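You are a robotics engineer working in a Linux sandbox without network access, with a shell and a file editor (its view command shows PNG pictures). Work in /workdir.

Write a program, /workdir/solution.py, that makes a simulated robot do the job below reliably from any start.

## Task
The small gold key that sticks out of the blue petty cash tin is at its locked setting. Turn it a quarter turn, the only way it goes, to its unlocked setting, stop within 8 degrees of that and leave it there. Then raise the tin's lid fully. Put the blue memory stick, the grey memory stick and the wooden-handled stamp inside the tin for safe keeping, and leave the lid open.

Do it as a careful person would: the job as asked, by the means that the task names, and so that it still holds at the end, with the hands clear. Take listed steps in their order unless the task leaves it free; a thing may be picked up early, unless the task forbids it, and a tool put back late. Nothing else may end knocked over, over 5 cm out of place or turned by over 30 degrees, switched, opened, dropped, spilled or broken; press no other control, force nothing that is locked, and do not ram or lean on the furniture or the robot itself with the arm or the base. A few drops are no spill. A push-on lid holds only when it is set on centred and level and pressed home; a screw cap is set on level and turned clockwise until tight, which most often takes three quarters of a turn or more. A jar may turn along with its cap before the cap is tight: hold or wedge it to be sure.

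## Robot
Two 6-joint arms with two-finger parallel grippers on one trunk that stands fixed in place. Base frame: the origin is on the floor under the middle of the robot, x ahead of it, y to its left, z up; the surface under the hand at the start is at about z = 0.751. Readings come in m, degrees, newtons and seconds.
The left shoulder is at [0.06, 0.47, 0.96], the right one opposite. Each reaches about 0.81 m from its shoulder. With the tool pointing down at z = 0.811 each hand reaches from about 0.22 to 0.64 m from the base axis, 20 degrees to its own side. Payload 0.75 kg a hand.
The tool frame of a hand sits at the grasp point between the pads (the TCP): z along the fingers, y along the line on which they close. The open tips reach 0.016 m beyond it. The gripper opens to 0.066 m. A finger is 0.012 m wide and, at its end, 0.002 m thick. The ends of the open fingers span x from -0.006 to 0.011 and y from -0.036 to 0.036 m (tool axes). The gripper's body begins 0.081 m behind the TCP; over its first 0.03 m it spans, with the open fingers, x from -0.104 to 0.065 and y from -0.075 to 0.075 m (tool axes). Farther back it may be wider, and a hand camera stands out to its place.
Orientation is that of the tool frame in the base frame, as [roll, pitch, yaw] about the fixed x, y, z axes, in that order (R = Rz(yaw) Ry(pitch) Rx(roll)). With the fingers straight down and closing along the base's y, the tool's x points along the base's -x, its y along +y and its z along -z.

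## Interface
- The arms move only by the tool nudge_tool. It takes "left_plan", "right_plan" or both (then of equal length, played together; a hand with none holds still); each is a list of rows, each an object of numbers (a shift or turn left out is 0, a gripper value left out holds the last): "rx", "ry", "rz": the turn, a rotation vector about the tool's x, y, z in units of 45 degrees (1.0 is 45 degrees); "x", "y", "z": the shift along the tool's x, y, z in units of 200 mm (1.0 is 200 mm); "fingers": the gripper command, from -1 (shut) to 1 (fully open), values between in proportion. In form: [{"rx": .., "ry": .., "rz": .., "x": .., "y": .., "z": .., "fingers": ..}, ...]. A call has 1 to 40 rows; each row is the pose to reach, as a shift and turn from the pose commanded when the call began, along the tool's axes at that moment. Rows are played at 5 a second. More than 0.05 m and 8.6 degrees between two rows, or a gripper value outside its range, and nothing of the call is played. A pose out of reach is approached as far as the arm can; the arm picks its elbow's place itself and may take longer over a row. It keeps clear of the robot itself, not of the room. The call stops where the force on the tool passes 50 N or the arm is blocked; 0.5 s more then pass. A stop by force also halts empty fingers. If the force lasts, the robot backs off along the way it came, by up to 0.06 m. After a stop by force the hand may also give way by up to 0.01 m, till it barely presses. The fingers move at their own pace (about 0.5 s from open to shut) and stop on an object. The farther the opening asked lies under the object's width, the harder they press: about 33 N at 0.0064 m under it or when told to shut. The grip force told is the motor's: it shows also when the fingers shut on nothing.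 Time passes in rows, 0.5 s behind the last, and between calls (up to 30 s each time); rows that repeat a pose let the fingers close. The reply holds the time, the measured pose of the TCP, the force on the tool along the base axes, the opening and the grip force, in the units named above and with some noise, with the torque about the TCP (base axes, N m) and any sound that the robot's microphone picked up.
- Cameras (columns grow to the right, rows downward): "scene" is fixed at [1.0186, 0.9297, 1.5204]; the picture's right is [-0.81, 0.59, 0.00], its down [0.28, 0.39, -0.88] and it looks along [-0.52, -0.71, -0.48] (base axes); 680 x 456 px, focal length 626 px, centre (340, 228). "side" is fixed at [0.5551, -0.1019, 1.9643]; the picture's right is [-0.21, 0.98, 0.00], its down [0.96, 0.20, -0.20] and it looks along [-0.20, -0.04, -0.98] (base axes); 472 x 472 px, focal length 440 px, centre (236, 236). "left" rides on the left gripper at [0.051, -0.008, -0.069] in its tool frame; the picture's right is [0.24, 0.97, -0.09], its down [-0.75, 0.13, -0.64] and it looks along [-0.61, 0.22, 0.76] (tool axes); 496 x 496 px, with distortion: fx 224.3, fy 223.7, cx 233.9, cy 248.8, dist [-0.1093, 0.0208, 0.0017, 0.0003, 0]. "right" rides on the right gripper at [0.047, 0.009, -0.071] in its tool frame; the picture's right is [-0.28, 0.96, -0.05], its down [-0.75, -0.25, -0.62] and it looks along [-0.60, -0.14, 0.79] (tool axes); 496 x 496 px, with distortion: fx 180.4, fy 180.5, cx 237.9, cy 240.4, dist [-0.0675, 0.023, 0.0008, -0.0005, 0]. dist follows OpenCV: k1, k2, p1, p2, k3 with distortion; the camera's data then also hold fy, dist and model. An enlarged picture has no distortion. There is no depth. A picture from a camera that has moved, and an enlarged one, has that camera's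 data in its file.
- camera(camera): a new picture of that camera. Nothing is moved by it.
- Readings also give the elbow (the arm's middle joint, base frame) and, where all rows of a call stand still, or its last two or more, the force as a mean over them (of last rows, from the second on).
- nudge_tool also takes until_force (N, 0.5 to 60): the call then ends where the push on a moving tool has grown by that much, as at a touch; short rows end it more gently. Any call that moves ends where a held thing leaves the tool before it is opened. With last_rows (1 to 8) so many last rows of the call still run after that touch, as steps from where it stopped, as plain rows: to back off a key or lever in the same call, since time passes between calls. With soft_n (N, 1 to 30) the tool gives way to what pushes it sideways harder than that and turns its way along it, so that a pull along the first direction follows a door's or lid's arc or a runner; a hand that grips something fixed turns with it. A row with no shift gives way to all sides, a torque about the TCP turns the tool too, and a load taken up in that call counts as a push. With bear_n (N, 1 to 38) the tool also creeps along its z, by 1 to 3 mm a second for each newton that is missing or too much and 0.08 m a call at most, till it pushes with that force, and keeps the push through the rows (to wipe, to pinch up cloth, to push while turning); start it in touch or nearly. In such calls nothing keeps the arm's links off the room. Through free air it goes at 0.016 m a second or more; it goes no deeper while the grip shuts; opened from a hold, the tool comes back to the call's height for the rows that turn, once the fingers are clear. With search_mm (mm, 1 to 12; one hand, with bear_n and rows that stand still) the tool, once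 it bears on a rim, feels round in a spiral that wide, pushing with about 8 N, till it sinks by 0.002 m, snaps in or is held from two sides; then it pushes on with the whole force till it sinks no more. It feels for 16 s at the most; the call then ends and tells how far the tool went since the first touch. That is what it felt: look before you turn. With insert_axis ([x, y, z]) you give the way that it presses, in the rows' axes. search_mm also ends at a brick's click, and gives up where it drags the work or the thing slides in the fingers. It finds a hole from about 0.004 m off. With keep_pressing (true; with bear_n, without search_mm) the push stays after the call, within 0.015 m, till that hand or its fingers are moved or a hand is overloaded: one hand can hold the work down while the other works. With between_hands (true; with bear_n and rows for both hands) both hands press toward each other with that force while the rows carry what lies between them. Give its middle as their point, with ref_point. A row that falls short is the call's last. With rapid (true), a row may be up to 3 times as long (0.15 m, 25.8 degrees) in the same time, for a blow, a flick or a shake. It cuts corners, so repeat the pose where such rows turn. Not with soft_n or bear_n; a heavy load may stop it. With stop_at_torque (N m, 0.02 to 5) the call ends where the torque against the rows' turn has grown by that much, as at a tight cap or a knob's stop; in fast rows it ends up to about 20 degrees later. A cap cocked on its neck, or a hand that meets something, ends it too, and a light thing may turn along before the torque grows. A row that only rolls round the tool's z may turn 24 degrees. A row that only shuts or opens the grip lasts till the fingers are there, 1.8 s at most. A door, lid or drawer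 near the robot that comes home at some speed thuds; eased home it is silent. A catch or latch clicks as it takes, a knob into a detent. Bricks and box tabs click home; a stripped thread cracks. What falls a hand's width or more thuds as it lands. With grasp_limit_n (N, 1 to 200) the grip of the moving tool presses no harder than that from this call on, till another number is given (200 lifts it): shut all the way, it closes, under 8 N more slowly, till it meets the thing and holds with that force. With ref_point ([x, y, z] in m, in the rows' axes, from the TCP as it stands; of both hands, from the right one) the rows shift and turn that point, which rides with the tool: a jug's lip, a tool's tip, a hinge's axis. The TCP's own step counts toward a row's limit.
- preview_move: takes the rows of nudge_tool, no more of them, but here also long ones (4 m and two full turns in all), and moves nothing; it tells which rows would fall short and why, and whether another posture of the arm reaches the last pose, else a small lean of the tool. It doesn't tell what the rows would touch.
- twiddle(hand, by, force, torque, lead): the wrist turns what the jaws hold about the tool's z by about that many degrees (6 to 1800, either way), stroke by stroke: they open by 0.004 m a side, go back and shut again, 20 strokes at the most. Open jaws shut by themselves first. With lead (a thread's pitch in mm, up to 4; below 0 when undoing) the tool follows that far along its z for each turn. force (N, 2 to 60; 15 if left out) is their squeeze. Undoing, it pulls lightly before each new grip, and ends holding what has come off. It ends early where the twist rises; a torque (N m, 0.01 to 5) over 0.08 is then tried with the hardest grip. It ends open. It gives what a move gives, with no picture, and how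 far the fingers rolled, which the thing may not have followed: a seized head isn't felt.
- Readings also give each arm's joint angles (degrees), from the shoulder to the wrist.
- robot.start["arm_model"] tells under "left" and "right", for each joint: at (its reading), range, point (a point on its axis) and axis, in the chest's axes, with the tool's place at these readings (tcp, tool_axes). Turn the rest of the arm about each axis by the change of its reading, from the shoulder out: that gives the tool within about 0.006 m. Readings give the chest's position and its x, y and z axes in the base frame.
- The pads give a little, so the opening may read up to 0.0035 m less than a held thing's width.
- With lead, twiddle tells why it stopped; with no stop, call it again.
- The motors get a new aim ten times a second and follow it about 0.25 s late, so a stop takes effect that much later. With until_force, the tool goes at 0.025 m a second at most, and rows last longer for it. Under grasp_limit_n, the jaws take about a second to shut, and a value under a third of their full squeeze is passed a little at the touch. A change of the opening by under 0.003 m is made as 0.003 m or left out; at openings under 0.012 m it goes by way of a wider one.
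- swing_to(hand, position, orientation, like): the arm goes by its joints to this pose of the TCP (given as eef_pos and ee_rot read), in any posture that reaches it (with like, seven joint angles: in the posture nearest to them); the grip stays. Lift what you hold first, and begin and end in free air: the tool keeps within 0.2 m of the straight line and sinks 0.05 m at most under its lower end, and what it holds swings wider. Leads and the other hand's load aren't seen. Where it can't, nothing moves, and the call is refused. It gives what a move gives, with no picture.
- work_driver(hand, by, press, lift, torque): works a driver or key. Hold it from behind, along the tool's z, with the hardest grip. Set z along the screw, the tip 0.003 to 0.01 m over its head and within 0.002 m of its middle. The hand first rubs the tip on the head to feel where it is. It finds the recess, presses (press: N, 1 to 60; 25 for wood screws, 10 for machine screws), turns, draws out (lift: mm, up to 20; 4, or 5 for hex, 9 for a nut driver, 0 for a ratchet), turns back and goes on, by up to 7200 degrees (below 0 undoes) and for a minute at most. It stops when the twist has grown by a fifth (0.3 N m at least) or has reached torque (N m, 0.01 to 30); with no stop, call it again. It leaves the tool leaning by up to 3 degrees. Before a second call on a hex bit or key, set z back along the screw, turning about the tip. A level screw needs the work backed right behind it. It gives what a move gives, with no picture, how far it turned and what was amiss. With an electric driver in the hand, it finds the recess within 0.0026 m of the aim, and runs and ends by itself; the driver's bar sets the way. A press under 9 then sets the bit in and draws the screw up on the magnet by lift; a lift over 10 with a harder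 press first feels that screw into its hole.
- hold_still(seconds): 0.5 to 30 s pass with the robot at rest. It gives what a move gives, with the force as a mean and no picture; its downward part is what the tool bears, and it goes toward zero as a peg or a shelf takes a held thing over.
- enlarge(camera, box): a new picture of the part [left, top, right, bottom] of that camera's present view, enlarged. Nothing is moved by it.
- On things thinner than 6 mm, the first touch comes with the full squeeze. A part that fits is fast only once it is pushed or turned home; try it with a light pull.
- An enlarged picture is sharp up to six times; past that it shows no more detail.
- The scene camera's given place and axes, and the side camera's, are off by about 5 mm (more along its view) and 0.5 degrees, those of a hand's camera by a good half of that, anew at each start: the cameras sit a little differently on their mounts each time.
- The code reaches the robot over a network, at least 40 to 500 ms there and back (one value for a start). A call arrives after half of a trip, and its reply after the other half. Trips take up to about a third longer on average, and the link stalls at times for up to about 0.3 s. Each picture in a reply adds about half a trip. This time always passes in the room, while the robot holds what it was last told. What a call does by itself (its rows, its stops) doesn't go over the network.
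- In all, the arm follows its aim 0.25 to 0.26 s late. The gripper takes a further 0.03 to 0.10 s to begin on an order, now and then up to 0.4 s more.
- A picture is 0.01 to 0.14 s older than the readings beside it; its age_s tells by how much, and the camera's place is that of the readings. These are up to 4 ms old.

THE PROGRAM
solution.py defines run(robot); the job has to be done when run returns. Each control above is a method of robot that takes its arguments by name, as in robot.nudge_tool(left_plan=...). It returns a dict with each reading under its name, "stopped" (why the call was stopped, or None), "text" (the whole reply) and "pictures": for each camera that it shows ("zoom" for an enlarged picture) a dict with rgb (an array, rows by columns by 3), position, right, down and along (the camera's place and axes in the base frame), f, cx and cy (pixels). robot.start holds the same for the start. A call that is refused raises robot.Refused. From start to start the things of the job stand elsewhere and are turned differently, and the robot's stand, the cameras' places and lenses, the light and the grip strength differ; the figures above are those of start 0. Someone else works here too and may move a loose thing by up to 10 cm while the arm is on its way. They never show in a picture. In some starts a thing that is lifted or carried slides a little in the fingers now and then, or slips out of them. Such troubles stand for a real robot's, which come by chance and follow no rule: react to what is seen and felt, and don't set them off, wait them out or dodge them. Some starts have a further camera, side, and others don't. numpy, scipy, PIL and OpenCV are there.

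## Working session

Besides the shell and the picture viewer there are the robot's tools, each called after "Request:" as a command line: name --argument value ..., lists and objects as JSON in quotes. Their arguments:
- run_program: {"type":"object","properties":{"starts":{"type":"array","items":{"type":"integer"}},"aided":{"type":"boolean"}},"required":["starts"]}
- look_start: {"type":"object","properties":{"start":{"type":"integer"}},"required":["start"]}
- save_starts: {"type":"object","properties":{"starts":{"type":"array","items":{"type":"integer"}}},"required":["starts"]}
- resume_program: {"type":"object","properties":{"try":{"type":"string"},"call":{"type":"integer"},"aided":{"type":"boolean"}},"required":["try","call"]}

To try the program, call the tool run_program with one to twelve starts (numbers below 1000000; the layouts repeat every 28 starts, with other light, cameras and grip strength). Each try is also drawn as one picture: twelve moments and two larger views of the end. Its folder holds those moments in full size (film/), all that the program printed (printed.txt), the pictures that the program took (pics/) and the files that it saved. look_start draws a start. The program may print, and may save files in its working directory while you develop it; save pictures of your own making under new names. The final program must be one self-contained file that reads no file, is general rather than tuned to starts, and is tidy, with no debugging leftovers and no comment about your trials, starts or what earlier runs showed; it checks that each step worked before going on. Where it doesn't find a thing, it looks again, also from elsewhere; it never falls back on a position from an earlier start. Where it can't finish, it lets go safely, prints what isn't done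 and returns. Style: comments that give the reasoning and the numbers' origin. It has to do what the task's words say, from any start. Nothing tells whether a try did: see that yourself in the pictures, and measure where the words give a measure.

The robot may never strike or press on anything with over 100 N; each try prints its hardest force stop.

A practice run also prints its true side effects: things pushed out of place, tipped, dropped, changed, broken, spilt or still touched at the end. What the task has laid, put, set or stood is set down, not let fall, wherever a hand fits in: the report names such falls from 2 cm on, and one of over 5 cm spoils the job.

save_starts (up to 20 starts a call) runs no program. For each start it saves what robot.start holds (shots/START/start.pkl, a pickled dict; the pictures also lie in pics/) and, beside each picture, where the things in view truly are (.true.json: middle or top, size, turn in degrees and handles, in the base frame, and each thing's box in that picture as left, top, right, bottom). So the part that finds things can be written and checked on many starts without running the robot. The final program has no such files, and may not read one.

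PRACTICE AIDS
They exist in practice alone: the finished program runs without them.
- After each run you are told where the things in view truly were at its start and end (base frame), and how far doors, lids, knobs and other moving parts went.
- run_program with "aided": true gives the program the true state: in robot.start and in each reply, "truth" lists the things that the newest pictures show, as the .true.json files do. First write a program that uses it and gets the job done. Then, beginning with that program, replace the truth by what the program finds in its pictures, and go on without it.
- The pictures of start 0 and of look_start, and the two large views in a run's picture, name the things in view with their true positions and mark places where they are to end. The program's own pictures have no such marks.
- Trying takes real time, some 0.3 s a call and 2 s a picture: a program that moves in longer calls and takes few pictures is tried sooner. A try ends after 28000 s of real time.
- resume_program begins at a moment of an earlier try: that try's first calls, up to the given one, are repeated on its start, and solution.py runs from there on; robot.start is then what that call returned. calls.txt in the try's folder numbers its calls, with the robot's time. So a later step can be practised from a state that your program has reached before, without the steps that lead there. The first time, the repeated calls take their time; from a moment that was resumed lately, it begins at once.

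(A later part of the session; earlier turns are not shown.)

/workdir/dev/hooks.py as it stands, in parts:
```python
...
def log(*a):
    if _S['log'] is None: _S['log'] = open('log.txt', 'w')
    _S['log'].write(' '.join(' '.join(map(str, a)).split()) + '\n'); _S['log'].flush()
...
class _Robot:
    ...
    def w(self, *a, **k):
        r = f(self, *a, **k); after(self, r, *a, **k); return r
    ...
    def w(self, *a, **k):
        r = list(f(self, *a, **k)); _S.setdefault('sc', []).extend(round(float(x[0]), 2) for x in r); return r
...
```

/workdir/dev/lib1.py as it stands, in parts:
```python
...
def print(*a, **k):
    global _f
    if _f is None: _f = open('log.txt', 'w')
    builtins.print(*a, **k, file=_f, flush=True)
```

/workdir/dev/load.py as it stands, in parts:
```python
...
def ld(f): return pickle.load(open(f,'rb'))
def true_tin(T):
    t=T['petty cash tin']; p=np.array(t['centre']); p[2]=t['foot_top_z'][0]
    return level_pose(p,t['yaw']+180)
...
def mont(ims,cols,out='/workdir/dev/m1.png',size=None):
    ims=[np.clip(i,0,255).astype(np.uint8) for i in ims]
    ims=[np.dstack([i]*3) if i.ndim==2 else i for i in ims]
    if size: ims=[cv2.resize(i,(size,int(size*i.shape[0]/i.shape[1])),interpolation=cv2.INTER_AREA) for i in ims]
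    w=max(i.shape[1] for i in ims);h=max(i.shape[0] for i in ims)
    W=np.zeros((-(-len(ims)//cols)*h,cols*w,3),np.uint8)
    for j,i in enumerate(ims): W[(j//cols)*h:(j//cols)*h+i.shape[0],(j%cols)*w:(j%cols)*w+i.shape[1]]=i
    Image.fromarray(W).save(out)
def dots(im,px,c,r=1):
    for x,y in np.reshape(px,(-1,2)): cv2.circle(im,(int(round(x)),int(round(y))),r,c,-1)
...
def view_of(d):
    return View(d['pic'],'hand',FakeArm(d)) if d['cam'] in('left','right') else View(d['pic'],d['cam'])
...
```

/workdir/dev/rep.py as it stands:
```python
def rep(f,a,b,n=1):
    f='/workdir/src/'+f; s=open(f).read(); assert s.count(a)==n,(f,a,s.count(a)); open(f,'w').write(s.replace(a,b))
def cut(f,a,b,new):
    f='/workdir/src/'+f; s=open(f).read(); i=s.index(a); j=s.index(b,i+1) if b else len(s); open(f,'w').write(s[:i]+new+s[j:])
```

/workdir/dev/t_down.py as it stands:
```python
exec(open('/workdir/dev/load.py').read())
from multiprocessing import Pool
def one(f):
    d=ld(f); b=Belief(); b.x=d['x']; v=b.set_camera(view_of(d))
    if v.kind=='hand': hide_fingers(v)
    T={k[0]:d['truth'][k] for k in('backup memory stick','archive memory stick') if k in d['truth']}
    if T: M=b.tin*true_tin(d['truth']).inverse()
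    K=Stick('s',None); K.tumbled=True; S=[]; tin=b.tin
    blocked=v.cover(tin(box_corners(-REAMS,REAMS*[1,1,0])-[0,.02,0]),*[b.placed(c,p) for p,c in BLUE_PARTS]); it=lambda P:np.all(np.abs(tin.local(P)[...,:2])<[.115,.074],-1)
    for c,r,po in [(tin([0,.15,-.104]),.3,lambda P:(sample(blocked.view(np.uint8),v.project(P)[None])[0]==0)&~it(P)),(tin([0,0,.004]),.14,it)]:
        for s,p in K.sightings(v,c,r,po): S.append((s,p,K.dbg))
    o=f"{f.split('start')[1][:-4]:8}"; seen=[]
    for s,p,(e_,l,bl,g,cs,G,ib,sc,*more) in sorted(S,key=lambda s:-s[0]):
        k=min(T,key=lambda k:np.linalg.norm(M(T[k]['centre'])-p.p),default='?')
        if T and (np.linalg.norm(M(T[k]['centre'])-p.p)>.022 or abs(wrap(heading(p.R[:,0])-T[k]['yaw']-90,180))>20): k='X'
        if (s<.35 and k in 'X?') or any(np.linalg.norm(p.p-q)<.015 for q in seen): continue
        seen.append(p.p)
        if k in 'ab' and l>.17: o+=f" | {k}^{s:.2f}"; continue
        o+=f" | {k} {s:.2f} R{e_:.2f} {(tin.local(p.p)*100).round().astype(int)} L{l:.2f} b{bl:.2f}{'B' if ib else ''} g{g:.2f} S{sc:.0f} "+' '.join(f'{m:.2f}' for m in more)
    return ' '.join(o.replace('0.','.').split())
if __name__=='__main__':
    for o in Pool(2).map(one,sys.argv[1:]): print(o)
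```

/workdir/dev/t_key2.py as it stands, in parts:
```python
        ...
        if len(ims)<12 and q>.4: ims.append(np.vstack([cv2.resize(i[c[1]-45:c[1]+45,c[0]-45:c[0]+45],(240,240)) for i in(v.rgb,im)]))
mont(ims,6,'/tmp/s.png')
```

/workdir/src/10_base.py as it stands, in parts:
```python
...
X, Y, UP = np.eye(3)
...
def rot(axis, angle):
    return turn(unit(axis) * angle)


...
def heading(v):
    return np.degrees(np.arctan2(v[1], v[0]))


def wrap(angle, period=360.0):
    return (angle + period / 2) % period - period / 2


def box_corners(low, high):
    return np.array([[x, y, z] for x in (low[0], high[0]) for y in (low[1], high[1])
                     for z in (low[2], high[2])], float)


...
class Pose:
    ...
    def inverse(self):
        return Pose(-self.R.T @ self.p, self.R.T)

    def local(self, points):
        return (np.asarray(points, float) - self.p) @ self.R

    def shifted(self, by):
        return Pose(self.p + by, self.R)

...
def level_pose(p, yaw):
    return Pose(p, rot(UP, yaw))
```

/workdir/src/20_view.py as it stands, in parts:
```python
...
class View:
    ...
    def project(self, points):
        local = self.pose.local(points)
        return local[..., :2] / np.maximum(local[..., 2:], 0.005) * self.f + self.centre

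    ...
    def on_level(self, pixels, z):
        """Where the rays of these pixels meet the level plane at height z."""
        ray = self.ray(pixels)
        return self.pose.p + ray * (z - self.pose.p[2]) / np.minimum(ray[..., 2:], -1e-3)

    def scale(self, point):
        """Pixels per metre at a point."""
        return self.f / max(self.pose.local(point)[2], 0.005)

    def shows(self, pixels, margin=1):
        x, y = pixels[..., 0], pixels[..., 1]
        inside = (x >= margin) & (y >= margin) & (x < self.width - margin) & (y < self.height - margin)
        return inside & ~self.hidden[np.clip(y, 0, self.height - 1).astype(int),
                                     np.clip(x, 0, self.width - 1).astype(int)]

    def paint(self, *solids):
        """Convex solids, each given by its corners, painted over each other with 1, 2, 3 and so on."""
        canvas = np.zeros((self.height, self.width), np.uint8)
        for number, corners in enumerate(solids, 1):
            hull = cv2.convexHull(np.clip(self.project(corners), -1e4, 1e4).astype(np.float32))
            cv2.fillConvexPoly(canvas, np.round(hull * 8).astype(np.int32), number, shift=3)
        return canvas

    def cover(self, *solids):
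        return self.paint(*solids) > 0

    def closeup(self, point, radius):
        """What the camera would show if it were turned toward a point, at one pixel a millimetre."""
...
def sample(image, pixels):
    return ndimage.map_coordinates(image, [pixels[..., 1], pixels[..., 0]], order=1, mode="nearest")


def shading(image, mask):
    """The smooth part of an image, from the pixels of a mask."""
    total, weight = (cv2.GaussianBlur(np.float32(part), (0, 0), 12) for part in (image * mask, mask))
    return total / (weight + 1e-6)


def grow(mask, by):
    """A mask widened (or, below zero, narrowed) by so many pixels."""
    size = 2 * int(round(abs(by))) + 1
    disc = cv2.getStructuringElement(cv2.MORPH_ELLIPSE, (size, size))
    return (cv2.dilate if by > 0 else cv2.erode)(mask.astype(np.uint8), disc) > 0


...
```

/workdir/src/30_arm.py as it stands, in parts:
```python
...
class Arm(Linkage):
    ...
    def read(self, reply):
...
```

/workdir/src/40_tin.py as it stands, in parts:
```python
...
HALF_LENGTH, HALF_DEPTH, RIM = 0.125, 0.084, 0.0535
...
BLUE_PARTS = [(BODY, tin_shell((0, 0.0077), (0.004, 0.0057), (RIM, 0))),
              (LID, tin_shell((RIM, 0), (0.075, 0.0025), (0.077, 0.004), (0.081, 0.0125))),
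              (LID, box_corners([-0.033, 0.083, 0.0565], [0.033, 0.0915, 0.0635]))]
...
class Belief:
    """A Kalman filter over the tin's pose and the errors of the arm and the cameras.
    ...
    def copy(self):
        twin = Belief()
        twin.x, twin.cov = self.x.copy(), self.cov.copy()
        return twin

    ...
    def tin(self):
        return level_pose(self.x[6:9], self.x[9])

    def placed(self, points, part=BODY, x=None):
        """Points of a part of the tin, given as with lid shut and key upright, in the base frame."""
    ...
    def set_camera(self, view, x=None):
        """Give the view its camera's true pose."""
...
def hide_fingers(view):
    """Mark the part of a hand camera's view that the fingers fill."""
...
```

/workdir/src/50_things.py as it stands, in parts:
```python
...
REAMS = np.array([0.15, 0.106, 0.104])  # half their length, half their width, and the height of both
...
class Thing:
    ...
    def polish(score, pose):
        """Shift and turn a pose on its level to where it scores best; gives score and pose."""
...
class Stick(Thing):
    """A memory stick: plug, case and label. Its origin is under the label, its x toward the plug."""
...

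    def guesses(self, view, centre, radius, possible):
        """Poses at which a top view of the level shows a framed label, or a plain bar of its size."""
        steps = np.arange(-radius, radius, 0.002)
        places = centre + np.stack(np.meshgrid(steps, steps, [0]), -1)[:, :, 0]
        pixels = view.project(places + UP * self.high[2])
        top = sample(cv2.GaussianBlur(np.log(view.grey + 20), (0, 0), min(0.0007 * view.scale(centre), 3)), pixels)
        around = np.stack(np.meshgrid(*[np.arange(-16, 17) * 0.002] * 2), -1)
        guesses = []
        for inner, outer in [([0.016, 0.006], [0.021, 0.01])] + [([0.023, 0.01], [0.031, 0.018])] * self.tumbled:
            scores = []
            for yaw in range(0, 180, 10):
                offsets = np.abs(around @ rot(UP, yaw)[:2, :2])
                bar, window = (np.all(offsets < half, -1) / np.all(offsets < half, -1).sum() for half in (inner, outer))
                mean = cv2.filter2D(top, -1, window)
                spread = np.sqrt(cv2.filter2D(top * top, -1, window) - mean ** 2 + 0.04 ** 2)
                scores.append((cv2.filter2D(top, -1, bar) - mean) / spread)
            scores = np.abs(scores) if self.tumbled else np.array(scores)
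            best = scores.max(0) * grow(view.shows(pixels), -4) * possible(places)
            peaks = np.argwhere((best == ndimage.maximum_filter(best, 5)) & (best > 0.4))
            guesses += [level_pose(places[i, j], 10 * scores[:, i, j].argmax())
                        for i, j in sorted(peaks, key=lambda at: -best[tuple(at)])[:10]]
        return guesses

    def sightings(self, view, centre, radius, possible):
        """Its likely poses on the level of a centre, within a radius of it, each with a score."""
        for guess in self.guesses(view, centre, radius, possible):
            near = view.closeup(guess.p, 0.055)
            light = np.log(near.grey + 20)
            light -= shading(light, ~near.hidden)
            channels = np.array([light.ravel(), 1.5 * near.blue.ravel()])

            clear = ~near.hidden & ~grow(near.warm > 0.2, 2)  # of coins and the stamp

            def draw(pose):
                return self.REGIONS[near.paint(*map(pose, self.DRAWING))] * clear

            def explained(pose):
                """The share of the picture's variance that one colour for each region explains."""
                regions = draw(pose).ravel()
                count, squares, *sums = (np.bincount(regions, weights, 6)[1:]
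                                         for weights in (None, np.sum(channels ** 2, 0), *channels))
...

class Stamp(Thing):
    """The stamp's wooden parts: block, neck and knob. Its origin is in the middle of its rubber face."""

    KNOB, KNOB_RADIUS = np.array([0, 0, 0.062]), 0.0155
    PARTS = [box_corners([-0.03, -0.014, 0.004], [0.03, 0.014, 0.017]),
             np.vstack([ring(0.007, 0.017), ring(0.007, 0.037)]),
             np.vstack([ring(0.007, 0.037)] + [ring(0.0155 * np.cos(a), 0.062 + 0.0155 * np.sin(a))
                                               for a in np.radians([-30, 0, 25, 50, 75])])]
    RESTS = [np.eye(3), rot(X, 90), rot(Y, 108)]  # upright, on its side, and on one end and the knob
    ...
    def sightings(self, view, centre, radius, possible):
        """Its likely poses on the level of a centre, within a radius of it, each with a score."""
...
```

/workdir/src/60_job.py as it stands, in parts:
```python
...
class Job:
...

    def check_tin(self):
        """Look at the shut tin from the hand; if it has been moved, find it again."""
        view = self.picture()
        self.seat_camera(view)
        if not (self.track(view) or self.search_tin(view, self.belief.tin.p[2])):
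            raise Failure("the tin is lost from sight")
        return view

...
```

```bash
cd /workdir && cat > dev/t_close.py <<'E'
exec(open('/workdir/dev/load.py').read())
ims=[]
for run in sys.argv[1:]:
    first={}
    for f in sorted(glob.glob(f'/workdir/runs/{run}/v*.pkl')):
        d=ld(f)
        if d['cam'] not in('left','right') or not d['now']: continue
        b=Belief(); b.x=d['x']; v=b.set_camera(view_of(d)); hide_fingers(v)
        M=b.tin*true_tin(d['truth']).inverse()
        for t in d['now']:
            if 'memory' not in t['name']: continue
            c=np.array(t['centre']); first.setdefault(t['name'],c)
            if np.linalg.norm(c-first[t['name']])<.02 or 'put_in' in d['who']: continue
            if not v.shows(v.project(M(c))[None,None])[0,0]: continue
            im=cv2.resize(v.closeup(M(c),.055).rgb,(130,130)).astype(np.uint8).copy()
            cv2.putText(im,f"{run.split('start')[1]}/{f[-6:-4]}{t['name'][0]} {v.scale(M(c)):.0f}",(2,10),0,.38,(255,255,0),1); ims.append(im)
mont(ims,12,'/tmp/s.png'); print(len(ims))
E
OMP_NUM_THREADS=1 python dev/t_close.py 048_start0 048_start22 048_start46 048_start9 046_start25; python -c "
import pickle;d=pickle.load(open('runs/048_start0/v20.pkl','rb'));print(d['truth']['backup memory stick'])"
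```

```text
71
{'name': 'backup memory stick', 'centre': [0.473, -0.052, 0.863], 'size': [0.018, 0.008, 0.054], 'yaw': 82.0, 'tilt': 90, 'foot_top_z': [0.859, 0.867]}
```

```bash
cd /workdir && python - <<'E'
s=open('dev/t_close.py').read()
s=s.replace("im=cv2.resize(v.closeup(M(c),.055).rgb,(130,130))","w=copy.copy(v); w.grey,w.blue,w.warm=np.moveaxis(v.rgb,2,0); n=w.closeup(M(c),.055)\n            im=cv2.resize(np.clip(np.dstack([n.grey,n.blue,n.warm]),0,255),(130,130))")
open('dev/t_close.py','w').write(s)
E
OMP_NUM_THREADS=1 python dev/t_close.py 048_start0 048_start22 048_start46 048_start9 046_start25
```

```text
71
```

View /tmp/s.png

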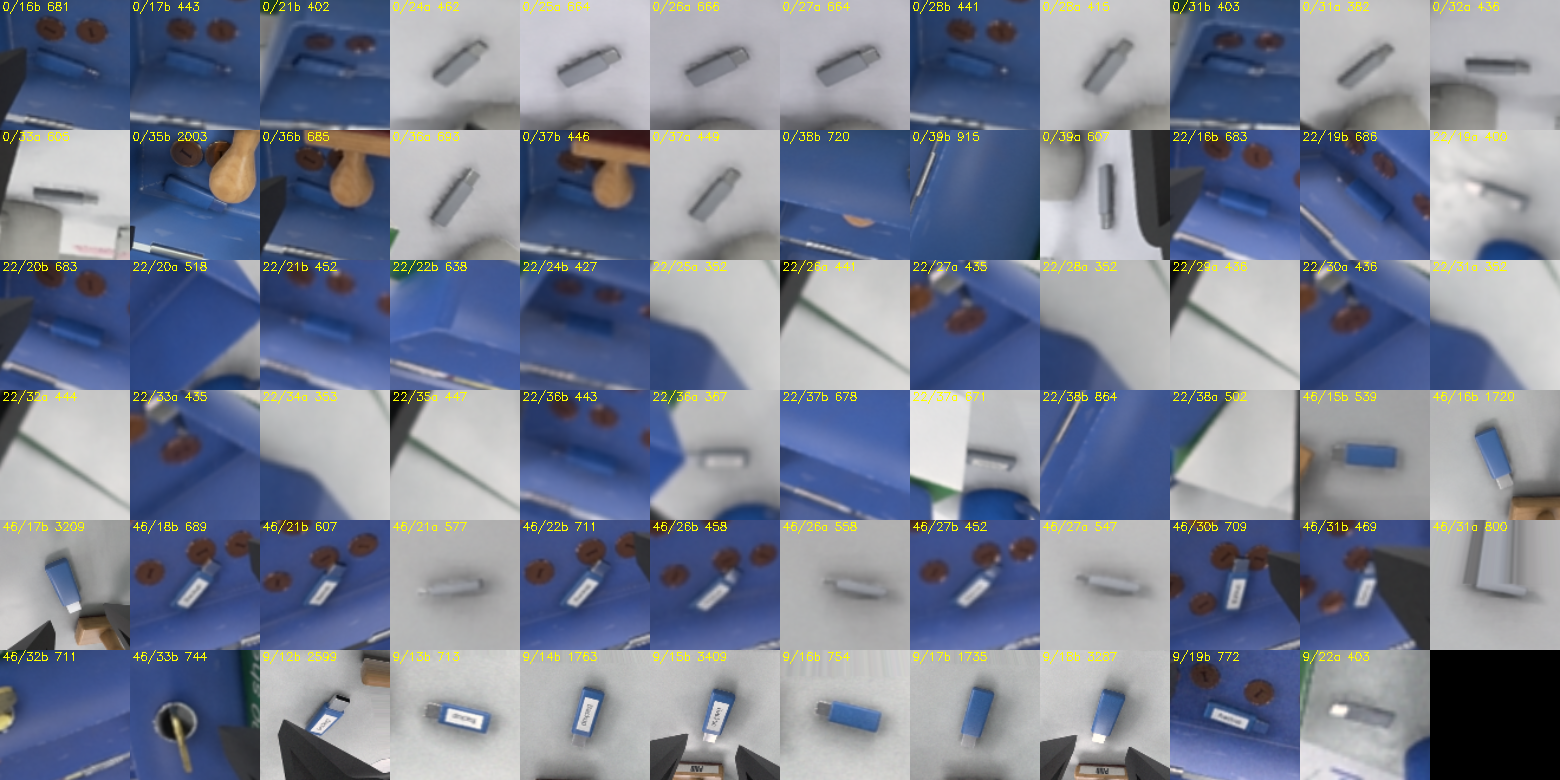

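```bash
cd /workdir && cp -r src dev/src_bak6 && cat > dev/t_cand.py <<'E'
# collect all tumbled-mode candidates with features and thumbnails
exec(open('/workdir/dev/load.py').read())
from multiprocessing import Pool
def thumb(v,p,r=.07):
    w=copy.copy(v); w.grey,w.blue,w.warm=np.moveaxis(v.rgb,2,0); n=w.closeup(p.p,r)
    im=np.clip(np.dstack([n.grey,n.blue,n.warm]),0,255).astype(np.uint8).copy()
    dots(im,n.project(p(Stick.PARTS[1][Stick.PARTS[1][:,2]>0])),(255,0,0)); return im
def one(f):
    d=ld(f)
    if d['cam'] not in('left','right') or not d['now']: return []
    b=Belief(); b.x=d['x']
    if b.x[b.LID_ANGLE]<90 or 'measure<face' in d['who'] or 'check_tin' in d['who'] or 'put_in' in d['who']: return []
    v=b.set_camera(view_of(d)); hide_fingers(v)
    T={k[0]:d['truth'][k] for k in('backup memory stick','archive memory stick') if k in d['truth']}
    M=b.tin*true_tin(d['truth']).inverse()
    K=Stick('s',None); K.tumbled=True; S=[]; tin=b.tin
    blocked=v.cover(tin(box_corners(-REAMS,REAMS*[1,1,0])-[0,.02,0]),*[b.placed(c,p) for p,c in BLUE_PARTS]); it=lambda P:np.all(np.abs(tin.local(P)[...,:2])<[.115,.074],-1)
    c0=v.on_level(v.centre,tin.p[2]-.104)
    for c,r,po in [(c0,.25,lambda P:(sample(blocked.view(np.uint8),v.project(P)[None])[0]==0)&~it(P)),(tin([0,0,.004]),.14,it)]:
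        for s,p in K.sightings(v,c,r,po): S.append((s,p,K.dbg,po is it))
    out=[]
    for s,p,dbg,intin in sorted(S,key=lambda s:-s[0]):
        k=min(T,key=lambda k:np.linalg.norm(M(T[k]['centre'])-p.p))
        if (np.linalg.norm(M(T[k]['centre'])-p.p)>.025 or abs(wrap(heading(p.R[:,0])-T[k]['yaw']-90,180))>20): k='X'
        if any(np.linalg.norm(p.p-o['p'])<.015 for o in out): continue
        out.append(dict(f=f.split('start')[1][:-4].replace('v',''),k=k,s=s,p=p.p,dbg=dbg,intin=intin,im=thumb(v,p)))
    return out
if __name__=='__main__':
    fs=[f for r in sys.argv[1:] for f in sorted(glob.glob(f'/workdir/runs/{r}/v*.pkl'))]
    C=sum(Pool(2).map(one,fs,1),[]); pickle.dump(C,open('/tmp/cand.pkl','wb'))
    F=lambda L:' '.join(f"{c['f']}{c['k']}{'B' if c['dbg'][6] else ''}:{c['s']:.2f}".replace('0.','.') for c in L)
    for it in (0,1):
        print('in tin' if it else 'desk')
        L=sorted([c for c in C if c['intin']==it],key=lambda c:-c['s'])
        up=[c for c in L if c['k']!='X' and c['dbg'][1]>.17]; print(' up',len(up),np.percentile([c['s'] for c in up],[5,25,50]),F(up[-8:]),'wrong colour',F([c for c in up if (c['k']=='b')!=c['dbg'][6]]))
        print(' down',F([c for c in L if c['k']!='X' and c['dbg'][1]<=.17]))
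        X_=[c for c in L if c['k']=='X']; print(' false',sum(c['s']>.52 for c in X_),F(X_[:12]))
    L=sorted([c for c in C if c['k']=='X'],key=lambda c:-c['s'])[:33]
    for c in L: cv2.putText(c['im'],f"{c['f']} {c['s']:.2f} L{c['dbg'][1]:.2f}",(2,10),0,.38,(255,0,255),1)
    mont([c['im'] for c in L],11,'/tmp/s.png')
E
nproc; time OMP_NUM_THREADS=1 python dev/t_cand.py '048*' '046*'
```

```text
2
desk
 up 27 [0.4848 0.7326 0.8991] 0/15a:.80 9/11a:.66 22/12b:.55 0/12b:.54 0/15b:.52 22/18a:.49 46/14b:.48 9/21a:.48 wrong colour 22/12b:.55 0/12b:.54 0/15b:.52 46/14b:.48
 down 46/16bB:.78 9/17bB:.78 46/17bB:.69 9/18bB:.65 0/24a:.64 0/32a:.61 0/33a:.60 22/14a:.56 9/22a:.54 22/19a:.53 22/36a:.49 22/14a:.49 22/15a:.48 22/12a:.48 0/21a:.46 0/14a:.44 0/11a:.43 9/12a:.43 0/21a:.37 22/36a:.36 9/12b:.20 22/15b:.06 0/12b:.04 25/01a:.01 46/14b:.00 9/21a:-.03 0/21a:-.14
 false 83 0/33X:.83 9/25X:.82 0/33X:.82 0/30X:.80 9/19XB:.78 9/21X:.78 9/24X:.75 25/02XB:.73 25/01XB:.72 22/12X:.71 9/26X:.71 9/24X:.71
in tin
 up 8 [0.8167 0.864  0.8954] 46/26bB:.95 46/22bB:.92 46/27bB:.92 46/18bB:.91 46/30bB:.88 46/21bB:.88 9/19bB:.83 46/31bB:.81 wrong colour 
 down 0/21bB:.28 0/31bB:.27 0/28bB:.21 0/35bB:.16 0/36bB:.07 0/28bB:.07 0/16bB:.05 0/17bB:.04 0/16bB:.03 46/18bB:-.07
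 false 7 0/31X:.59 9/16X:.58 0/35XB:.57 9/22X:.56 22/19XB:.54 0/20X:.54 0/24X:.53 22/24XB:.50 0/28XB:.50 0/36XB:.49 22/36XB:.48 0/36XB:.48
real	0m59.730s
user	1m55.902s
sys	0m0.877s
```

View /tmp/s.png

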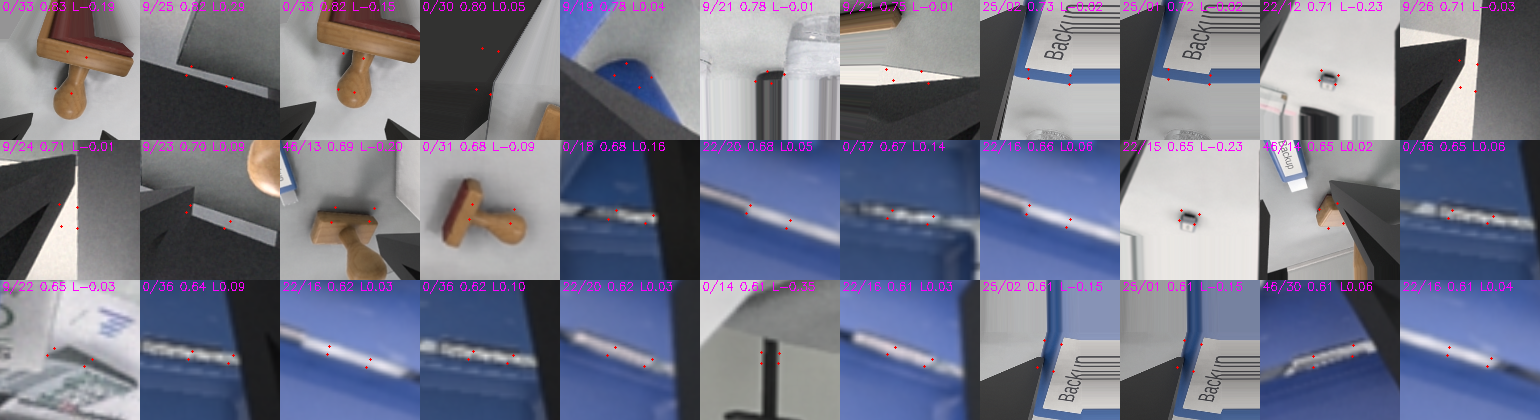

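```bash
cd /workdir && cat dev/rep.py && python - <<'E'
exec(open('dev/rep.py').read())
s=open('src/50_things.py').read()
a=s.index('    def guesses(self, view, centre, radius, possible):')
b=s.index('class Stamp(Thing):')
new='''    def guesses(self, view, centre, radius, possible):
        """Poses at which a top view of the level shows a framed label, or a plain bar of its size."""
        steps = np.arange(-radius, radius, 0.002)
        places = centre + np.stack(np.meshgrid(steps, steps, [0]), -1)[:, :, 0]
        pixels = view.project(places + UP * self.high[2])
        around = np.stack(np.meshgrid(*[np.arange(-16, 17) * 0.002] * 2), -1)
        label, case = ([0.016, 0.006], [0.021, 0.01]), ([0.023, 0.01], [0.031, 0.018])
        patterns = [(view.light, label)] + [(view.light, case), (-view.light, case), (view.cool, case)] * self.tumbled
        for image, halves in patterns:
            top = sample(cv2.GaussianBlur(image, (0, 0), min(0.0007 * view.scale(centre), 3)), pixels)
            scores = []
            for yaw in range(0, 180, 10):
                masks = [np.all(np.abs(around @ rot(UP, yaw)[:2, :2]) < half, -1) for half in halves]
                bar, window = (mask / mask.sum() for mask in masks)
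                mean = cv2.filter2D(top, -1, window)
                spread = np.sqrt(cv2.filter2D(top * top, -1, window) - mean ** 2 + 0.04 ** 2)
                scores.append((cv2.filter2D(top, -1, bar) - mean) / spread)
            best = np.max(scores, 0) * grow(view.shows(pixels), -4) * possible(places)
            peaks = np.argwhere((best == ndimage.maximum_filter(best, 5)) & (best > 0.4))
            for i, j in sorted(peaks, key=lambda at: -best[tuple(at)])[:10]:
                yield level_pose(places[i, j], 10 * np.argmax([score[i, j] for score in scores]))

    def sightings(self, view, centre, radius, possible):
        """Its likely poses on the level of a centre, within a radius of it, each with a score."""
        return [self.examine(view.closeup(guess.p, 0.055), guess)
                for guess in self.guesses(view, centre, radius, possible)]

    def examine(self, near, guess):
        """Fit its drawing to a close view. Gives a score, 0 if it is something else, and the pose."""
        clear = ~near.hidden & ~grow(near.warm > 0.2, 2)  # of coins and the stamp
        light, cool = (image - shading(image, clear) for image in (near.light, near.cool))
        channels = np.array([light.ravel(), cool.ravel()])

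        def draw(pose):
            return self.REGIONS[near.paint(*map(pose, self.DRAWING))]

        def explained(pose):
            """The share of the picture's variance that one colour for each region explains."""
            regions = (draw(pose) * clear).ravel()
            count, squares, *sums = (np.bincount(regions, weights, 6)[1:]
                                     for weights in (None, np.sum(channels ** 2, 0), *channels))
            plain = np.sum(np.sum(sums, 1) ** 2) / (count.sum() + 1e-6)
            return (np.sum(np.square(sums) / (count + 1e-6)) - plain) / (squares.sum() - plain + 1.5)

        def plug_edges(pose):
            tip = near.cover(pose(box_corners([0.028, -0.007, 0.003], [0.035, 0.007, 0.006])))
            return np.sum(np.abs(light - cv2.GaussianBlur(light, (0, 0), 1.5))[tip & clear])

        score, pose = self.polish(explained, guess)
        pose = max(pose, pose * level_pose(0 * UP, 180), key=plug_edges)
        ground, case, label = (clear & (draw(pose) == region) for region in (self.GROUND, self.CASE, self.LABEL))
        if min(ground.sum(), case.sum(), label.sum()) < 20:
            self.dbg = None
            return 0, pose
        contrast = light[label].mean() - light[case].mean()
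        # The blue case reads 0.14 or more, the grey one up to 0.06, or 0.1 in the tin's blue light.
        is_blue = np.median(near.blue[case]) > 0.09 + 0.11 * np.median(near.blue[ground])
        along = max(explained(pose.shifted(pose.R[:, 0] * way)) for way in (-0.02, 0.02)) / score
        self.dbg = score, contrast, np.median(near.blue[case]), light[ground].std(), light[case].std(), np.median(near.blue[ground]), is_blue, along, clear[draw(pose) > 0].mean(), near.light[case].mean()-near.light[ground].mean(), near.cool[case].mean()-near.cool[ground].mean(), case.sum()
        labelled = 0.17 < contrast < (1.2 if is_blue else 0.65)
        return score + labelled * min(contrast, 0.3) - min(light[ground].std(), 0.25), pose


'''
open('src/50_things.py','w').write(s[:a]+new+s[b:])
E
grep -n "\.grey\|\.warm" src/*.py
```

```text
def rep(f,a,b,n=1):
    f='/workdir/src/'+f; s=open(f).read(); assert s.count(a)==n,(f,a,s.count(a)); open(f,'w').write(s.replace(a,b))
def cut(f,a,b,new):
    f='/workdir/src/'+f; s=open(f).read(); i=s.index(a); j=s.index(b,i+1) if b else len(s); open(f,'w').write(s[:i]+new+s[j:])
src/20_view.py:23:        self.grey = self.rgb.mean(2)
src/20_view.py:27:        self.warm = (r - b) / (r + 20)
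src/20_view.py:70:        near.grey, near.blue, near.warm = (sample(image, pixels) for image in (self.grey, self.blue, self.warm))
src/50_things.py:8:    light = cv2.GaussianBlur(np.log(view.grey + 20), (0, 0), 1)
src/50_things.py:134:        clear = ~near.hidden & ~grow(near.warm > 0.2, 2)  # of coins and the stamp
src/50_things.py:195:        for blob in blobs(grow(view.warm > 0.24, -1) & ~view.hidden, 20)[:12]:
src/50_things.py:201:            wood = np.clip((near.warm - 0.14) / 0.14, 0, 1) * ~near.hidden
```

```bash
cd /workdir && python - <<'E'
exec(open('dev/rep.py').read())
rep('20_view.py',"self.grey = self.rgb.mean(2)","self.light = np.log(self.rgb.mean(2) + 20)")
rep('20_view.py',"        self.warm = (r - b) / (r + 20)\n","        self.warm = (r - b) / (r + 20)\n        self.cool = 0.7 * np.log((b + 20) / (r + 20))  # tells the blue stick from the tin, which is redder\n")
rep('20_view.py',"        near.grey, near.blue, near.warm = (sample(image, pixels) for image in (self.grey, self.blue, self.warm))\n",
"""        for channel in ("light", "blue", "warm", "cool"):
            setattr(near, channel, sample(getattr(self, channel), pixels))
""")
rep('50_things.py',"np.log(view.grey + 20)","view.light")
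s=open('dev/t_cand.py').read()
s=s.replace("for s,p in K.sightings(v,c,r,po): S.append((s,p,K.dbg,po is it))","""for g in K.guesses(v,c,r,po):
            s,p=K.examine(v.closeup(g.p,.055),g)
            if K.dbg: S.append((s,p,K.dbg,po is it))""")
s=s.replace("*[b.placed(c,p) for p,c in BLUE_PARTS])","np.vstack([b.placed(c,p) for p,c in BLUE_PARTS]))")
s=s[:s.index("    F=lambda L")]
open('dev/t_cand.py','w').write(s)
E
cat > dev/t_cand2.py <<'E'
exec(open('/workdir/dev/load.py').read())
C=ld('/tmp/cand.pkl')
def F(c):
    R,L,bl,g,cs,G,ib,al,vis,dl,dc,n=c['dbg'][:12]
    return f"{c['f']}{c['k']}{'B' if ib else ''}{'T' if c['intin'] else ''} s{c['s']:.2f} R{R:.2f} L{L:.2f} g{g:.2f} al{al:.2f} v{vis:.2f} dl{dl:.2f} dc{dc:.2f} n{n}".replace('0.','.')
C.sort(key=lambda c:-c['s'])
E
time OMP_NUM_THREADS=1 python dev/t_cand.py '048*' && python - <<'E'
exec(open('/workdir/dev/t_cand2.py').read())
up=[c for c in C if c['k']!='X' and c['dbg'][1]>.17 and c['dbg'][8]>.8]; print(len(up),np.percentile([c['s'] for c in up],[5,25,50]))
for c in C:
    if c['k']!='X' and c['dbg'][1]<=.17 and c['dbg'][8]>.8: print(F(c))
print()
L=[c for c in C if c['k']=='X' and c['dbg'][8]>.85 and c['dbg'][1]>-.2][:22]
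for c in L: print(F(c)); cv2.putText(c['im'],f"{c['f']} {c['s']:.2f}",(2,10),0,.38,(255,0,255),1)
mont([c['im'] for c in L],11,'/tmp/s.png')
E
```

```text
multiprocessing.pool.RemoteTraceback: 
"""
Traceback (most recent call last):
  File "/workdir/dev/t_cand.py", line 28, in one
    out.append(dict(f=f.split('start')[1][:-4].replace('v',''),k=k,s=s,p=p.p,dbg=dbg,intin=intin,im=thumb(v,p)))
                                                                                                    ~~~~~^^^^^
  File "/workdir/dev/t_cand.py", line 6, in thumb
    im=np.clip(np.dstack([n.grey,n.blue,n.warm]),0,255).astype(np.uint8).copy()
               ~~~~~~~~~^^^^^^^^^^^^^^^^^^^^^^^^
ValueError: all the input array dimensions except for the concatenation axis must match exactly, but along dimension 0, the array at index 0 has size 496 and the array at index 1 has size 140
"""

The above exception was the direct cause of the following exception:

Traceback (most recent call last):
  File "/workdir/dev/t_cand.py", line 32, in <module>
    C=sum(Pool(2).map(one,fs,1),[]); pickle.dump(C,open('/tmp/cand.pkl','wb'))
          ~~~~~~~~~~~^^^^^^^^^^
ValueError: all the input array dimensions except for the concatenation axis must match exactly, but along dimension 0, the array at index 0 has size 496 and the array at index 1 has size 140

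real	1m39.200s
user	3m14.200s
sys	0m0.429s
```

View /tmp/s.png

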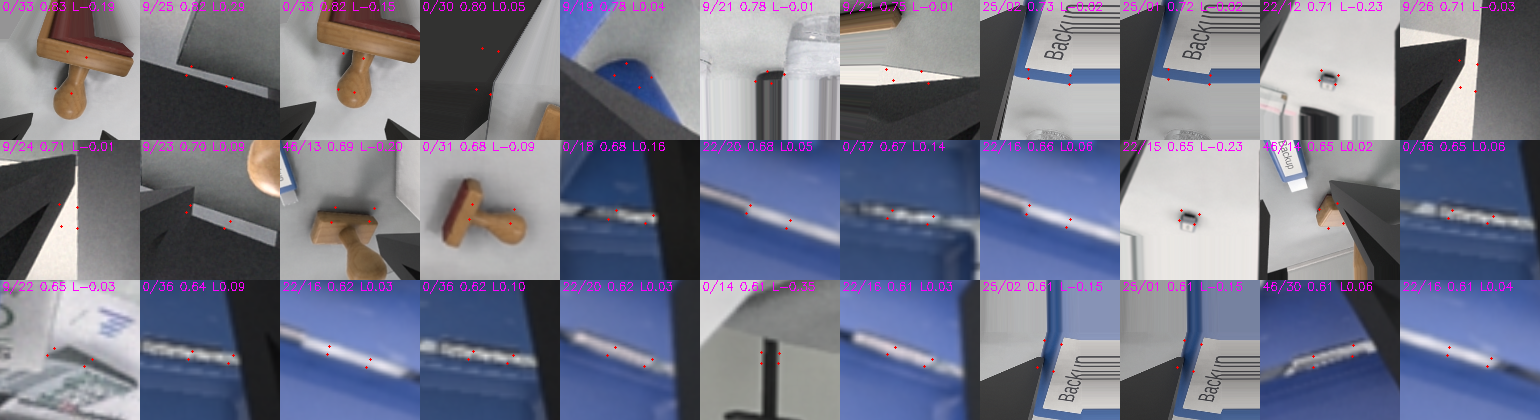

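```bash
cd /workdir && sed -i 's/w\.grey/w.light/; s/n\.grey/n.light/' dev/t_cand.py dev/t_close.py && cat >> dev/t_cand2.py <<'E'
def show(L):
    for c in L: print(F(c)); cv2.putText(c['im'],f"{c['f']} {c['s']:.2f}",(2,10),0,.38,(255,0,255),1)
    mont([c['im'] for c in L],11,'/tmp/s.png')
E
time OMP_NUM_THREADS=1 python dev/t_cand.py '048*' && python - <<'E'
exec(open('/workdir/dev/t_cand2.py').read())
up=[c for c in C if c['k']!='X' and c['dbg'][1]>.17 and c['dbg'][8]>.8]; print(len(up),np.percentile([c['s'] for c in up],[5,25,50]))
for c in C:
    if c['k']!='X' and c['dbg'][1]<=.17 and c['dbg'][8]>.8 and c['s']>.25: print(F(c))
print()
show([c for c in C if c['k']=='X' and c['dbg'][8]>.85 and c['dbg'][1]>-.2][:22])
E
```

```text
36 [0.4794 0.7577 0.8845]
46/16bB s.71 R.75 L.02 g.04 al.35 v1.00 dl-.33 dc.38 n352
9/17bB s.70 R.76 L.02 g.06 al.42 v1.00 dl-.38 dc.42 n353
0/24a s.64 R.67 L.08 g.04 al.68 v1.00 dl-.32 dc.02 n247
0/32a s.62 R.70 L-.11 g.08 al.48 v1.00 dl-.40 dc.01 n139
0/33a s.60 R.73 L-.07 g.13 al.53 v.98 dl-.57 dc.02 n93
9/18bB s.57 R.64 L.06 g.07 al.39 v1.00 dl-.35 dc.39 n308
46/17bB s.55 R.60 L.11 g.05 al.29 v1.00 dl-.42 dc.29 n304
22/36a s.54 R.58 L.09 g.04 al.41 v1.00 dl-.05 dc-.00 n234
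22/19a s.54 R.59 L-.07 g.05 al.60 v1.00 dl-.25 dc.02 n218
22/14a s.48 R.50 L.13 g.02 al.87 v1.00 dl-.17 dc.01 n143
22/15a s.48 R.52 L.14 g.04 al.80 v.98 dl-.14 dc.02 n80
22/12a s.48 R.51 L.10 g.03 al.85 v1.00 dl-.15 dc.02 n73
0/21a s.47 R.52 L-.01 g.05 al.48 v1.00 dl.00 dc-.01 n214
0/14a s.44 R.50 L-.29 g.05 al.34 v1.00 dl-.23 dc.00 n165
0/11a s.44 R.48 L-.20 g.05 al.46 v1.00 dl-.26 dc.00 n164
9/12a s.43 R.50 L.01 g.07 al.64 v1.00 dl.03 dc.00 n84
0/21a s.39 R.45 L-.22 g.07 al.46 v1.00 dl-.22 dc.01 n223
22/36a s.35 R.41 L-.08 g.06 al.52 v1.00 dl-.15 dc.00 n243
0/16bBT s.34 R.40 L.01 g.06 al.48 v.92 dl-.05 dc.10 n241
0/35bBT s.32 R.40 L-.00 g.08 al.44 v.85 dl.03 dc.08 n252
0/28bBT s.28 R.33 L.02 g.05 al.29 v1.00 dl-.01 dc.09 n215
0/17bBT s.28 R.33 L.01 g.05 al.40 v1.00 dl-.01 dc.08 n212
0/21bBT s.28 R.34 L.06 g.07 al.65 v1.00 dl.13 dc-.02 n150
0/31bBT s.27 R.35 L.07 g.08 al.74 v1.00 dl.16 dc-.04 n154

9/25X s.88 R.69 L.29 g.11 al1.00 v1.00 dl.43 dc.00 n188
46/30XBT s.69 R.45 L.31 g.06 al.70 v1.00 dl.18 dc.07 n327
46/22XBT s.67 R.43 L.31 g.06 al.76 v1.00 dl.13 dc.09 n330
9/22X s.64 R.72 L-.03 g.08 al.69 v1.00 dl-.46 dc.02 n172
46/31XT s.61 R.72 L-.14 g.11 al.87 v.87 dl-.63 dc-.01 n272
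0/24X s.60 R.66 L-.08 g.06 al.73 v1.00 dl-.29 dc.01 n132
9/23X s.60 R.75 L.08 g.15 al.89 v1.00 dl.62 dc.00 n193
46/21X s.59 R.62 L-.06 g.03 al.92 v.89 dl-.19 dc.00 n315
46/19X s.59 R.68 L-.07 g.08 al.56 v1.00 dl-.38 dc.01 n88
46/26X s.58 R.61 L-.06 g.03 al.92 v1.00 dl-.19 dc.00 n324
46/26X s.58 R.62 L-.06 g.05 al.88 v1.00 dl-.22 dc.01 n332
9/25X s.58 R.73 L.09 g.16 al.94 v1.00 dl.62 dc.00 n189
22/14X s.57 R.61 L-.17 g.04 al.60 v1.00 dl-.24 dc.01 n149
22/30X s.57 R.70 L.02 g.12 al.88 v1.00 dl.51 dc-.07 n253
46/21X s.57 R.62 L-.07 g.05 al.84 v.97 dl-.25 dc.01 n308
46/27X s.57 R.60 L-.05 g.03 al.92 v1.00 dl-.18 dc.00 n334
22/24X s.57 R.48 L.20 g.11 al1.01 v1.00 dl.32 dc-.01 n297
46/21X s.57 R.59 L-.05 g.03 al.95 v1.00 dl-.17 dc.00 n323
0/11X s.56 R.60 L.00 g.04 al.98 v1.00 dl-.17 dc.01 n250
9/20X s.55 R.52 L.17 g.13 al.74 v1.00 dl-.37 dc.01 n84
0/20X s.55 R.57 L-.02 g.02 al.95 v1.00 dl-.14 dc.00 n276
46/27X s.55 R.60 L-.07 g.05 al.90 v1.00 dl-.23 dc.00 n341
real	1m39.970s
user	3m15.615s
sys	0m0.623s
```

View /tmp/s.png

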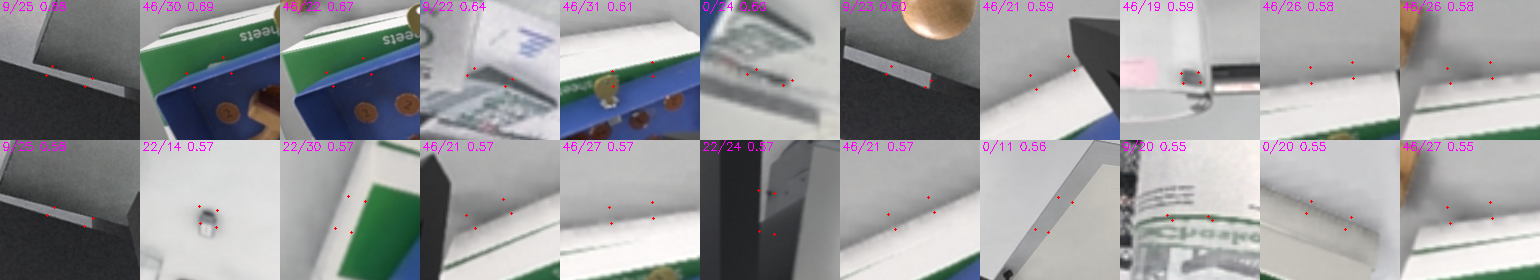

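```bash
cd /workdir && python - <<'E'
exec(open('dev/rep.py').read())
cut('50_things.py',"        along = max(explained(","\n\nclass Stamp",'''        # A mere strip of something fits just as well farther along.
        along = max(explained(pose.shifted(pose.R[:, 0] * way)) for way in (-0.02, 0.02)) / (score + 1e-6)
        bluer = near.cool[case].mean() - near.cool[ground].mean()
        self.dbg = score, contrast, np.median(near.blue[case]), light[ground].std(), light[case].std(), np.median(near.blue[ground]), is_blue, along, clear[draw(pose) > 0].mean(), near.light[case].mean()-near.light[ground].mean(), near.cool[case].mean()-near.cool[ground].mean(), case.sum()
        if score < 0.25 or self.is_blue is not None and is_blue != self.is_blue:
            return 0, pose
        score -= min(light[ground].std(), 0.25) + max(along - 0.65, 0) * 1.5
        if 0.17 < contrast < (1.2 if is_blue else 0.65):
            return score + min(contrast, 0.3), pose
        if self.tumbled and abs(contrast) < 0.17 and clear[draw(pose) > 0].mean() > 0.8:  # label down
            return score + (min(3 * bluer, 0.3) if is_blue else 0.05), pose
        return 0, pose
''')
s=open('dev/t_cand.py').read()
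s=s.replace("""(c0,.25,lambda P:(sample(blocked.view(np.uint8),v.project(P)[None])[0]==0)&~it(P)),(tin([0,0,.004]),.14,it)]""",
"""(c0,.25,lambda P:(sample(blocked.view(np.uint8),v.project(P)[None])[0]==0)&~it(P)&(np.linalg.norm(P-v.pose.p,axis=-1)<1.7*(v.pose.p-P)[...,2])),(tin([0,0,.004]),.14,it2)]""")
s=s.replace("    c0=v.on_level","    it2=lambda P:it(P)&np.all(np.abs(tin.local(v.on_level(v.project(P),tin.p[2]+RIM))[...,:2])<[.12,.079],-1)\n    c0=v.on_level").replace("po is it)","po is it2)")
open('dev/t_cand.py','w').write(s)
E
time OMP_NUM_THREADS=1 python dev/t_cand.py '048*' '042*' '043*' && python - <<'E'
exec(open('/workdir/dev/t_cand2.py').read())
for it in 0,1:
  for k in 'ab':
    up=[c for c in C if c['k']==k and c['intin']==it and c['dbg'][1]>.17 and c['dbg'][8]>.7]; print(k,it,len(up),np.percentile([c['s'] for c in up],[5,25,50]))
    for c in up:
        if c['s']<.55: print('  ',F(c))
print(' '.join(f"{c['f']}{c['k']}{'T'*c['intin']}:{c['s']:.2f}" for c in C if c['k']!='X' and c['dbg'][1]<=.17 and c['s']>.25))
print()
show([c for c in C if c['k']=='X'][:16])
E
```

```text
a 0 35 [0.     0.8452 0.8793]
   9/21a s.00 R.23 L.34 g.06 al2.25 v.97 dl-.21 dc.01 n340
   10/17a s.00 R.24 L.46 g.05 al1.64 v1.00 dl-.27 dc.02 n302
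   61/21a s.00 R.22 L.30 g.06 al2.66 v1.00 dl-.15 dc.01 n348
   61/30a s.00 R.23 L.30 g.06 al2.45 v1.00 dl-.15 dc.01 n342
   61/19a s.00 R.21 L.35 g.06 al1.43 v1.00 dl-.32 dc.01 n295
   0/23a s-1.00 R.30 L.47 g.06 al1.67 v1.00 dl-.42 dc.01 n304
b 0 32 [-1.3842  0.9531  0.9785]
   46/17bB s.00 R.18 L.22 g.13 al3.15 v.97 dl-.14 dc.17 n283
   74/14b s.00 R.22 L.27 g.10 al2.09 v.98 dl-.04 dc.10 n284
   46/14b s-.88 R.30 L.28 g.10 al1.56 v.98 dl.02 dc.09 n288
   22/12b s-2.00 R.31 L.42 g.07 al2.35 v1.00 dl-.49 dc.17 n280
   22/15b s-2.18 R.29 L.39 g.07 al2.45 v1.00 dl-.43 dc.17 n298
a 1 17 [0.5485 0.7274 0.8404]
   25/33aT s.47 R.56 L.21 g.10 al.78 v.74 dl.28 dc-.28 n150
b 1 31 [0.5397 0.7819 0.8475]
   61/26bBT s.54 R.40 L.60 g.16 al.50 v.94 dl.05 dc-.01 n191
   61/29bBT s.54 R.39 L.59 g.15 al.40 v.94 dl.05 dc-.03 n179
   61/23bBT s.53 R.40 L.58 g.17 al.34 v.96 dl.06 dc.01 n201
46/16b:1.01 9/17b:1.00 9/18b:0.87 46/17b:0.85 0/24a:0.64 0/16bT:0.63 22/36a:0.59 22/19a:0.59 9/22a:0.58 0/35bT:0.57 0/28bT:0.54 0/17bT:0.52 0/21a:0.52 74/29bT:0.47 22/36a:0.40 74/29bT:0.31 61/22aT:0.31 0/31bT:0.31 0/21bT:0.29

22/24XBT s.84 R.58 L-.01 g.05 al.42 v1.00 dl-.20 dc.17 n143
22/19XBT s.77 R.53 L.04 g.07 al.65 v1.00 dl-.24 dc.19 n143
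22/20XBT s.74 R.49 L.05 g.05 al.47 v1.00 dl.02 dc.10 n232
22/16XBT s.73 R.50 L.04 g.05 al.47 v.99 dl.02 dc.09 n219
22/21XBT s.69 R.48 L.03 g.04 al.57 v1.00 dl.03 dc.08 n218
59/12X s.68 R.51 L.40 g.13 al.22 v.50 dl-.52 dc-.04 n89
59/29XBT s.63 R.44 L.24 g.05 al.32 v.62 dl-.13 dc-.25 n134
74/28XBT s.62 R.50 L-.02 g.08 al.72 v.83 dl-.23 dc.13 n210
74/25XBT s.62 R.39 L.39 g.07 al.49 v.58 dl-.09 dc.01 n139
25/34XT s.62 R.63 L-.01 g.06 al.46 v.90 dl-.26 dc-.32 n155
22/36XBT s.60 R.55 L-.02 g.05 al.78 v1.00 dl-.19 dc.14 n229
25/22XT s.60 R.61 L.01 g.06 al.46 v.91 dl-.27 dc-.32 n156
9/22XT s.59 R.58 L.01 g.04 al.52 v1.00 dl-.25 dc-.35 n189
9/16XT s.59 R.57 L-.01 g.03 al.43 v.98 dl-.18 dc-.34 n226
74/17XB s.57 R.80 L.03 g.09 al.94 v1.00 dl.50 dc.15 n126
74/25XBT s.56 R.47 L-.04 g.08 al.74 v.86 dl-.20 dc.12 n211
real	3m26.168s
user	6m45.557s
sys	0m1.402s
```

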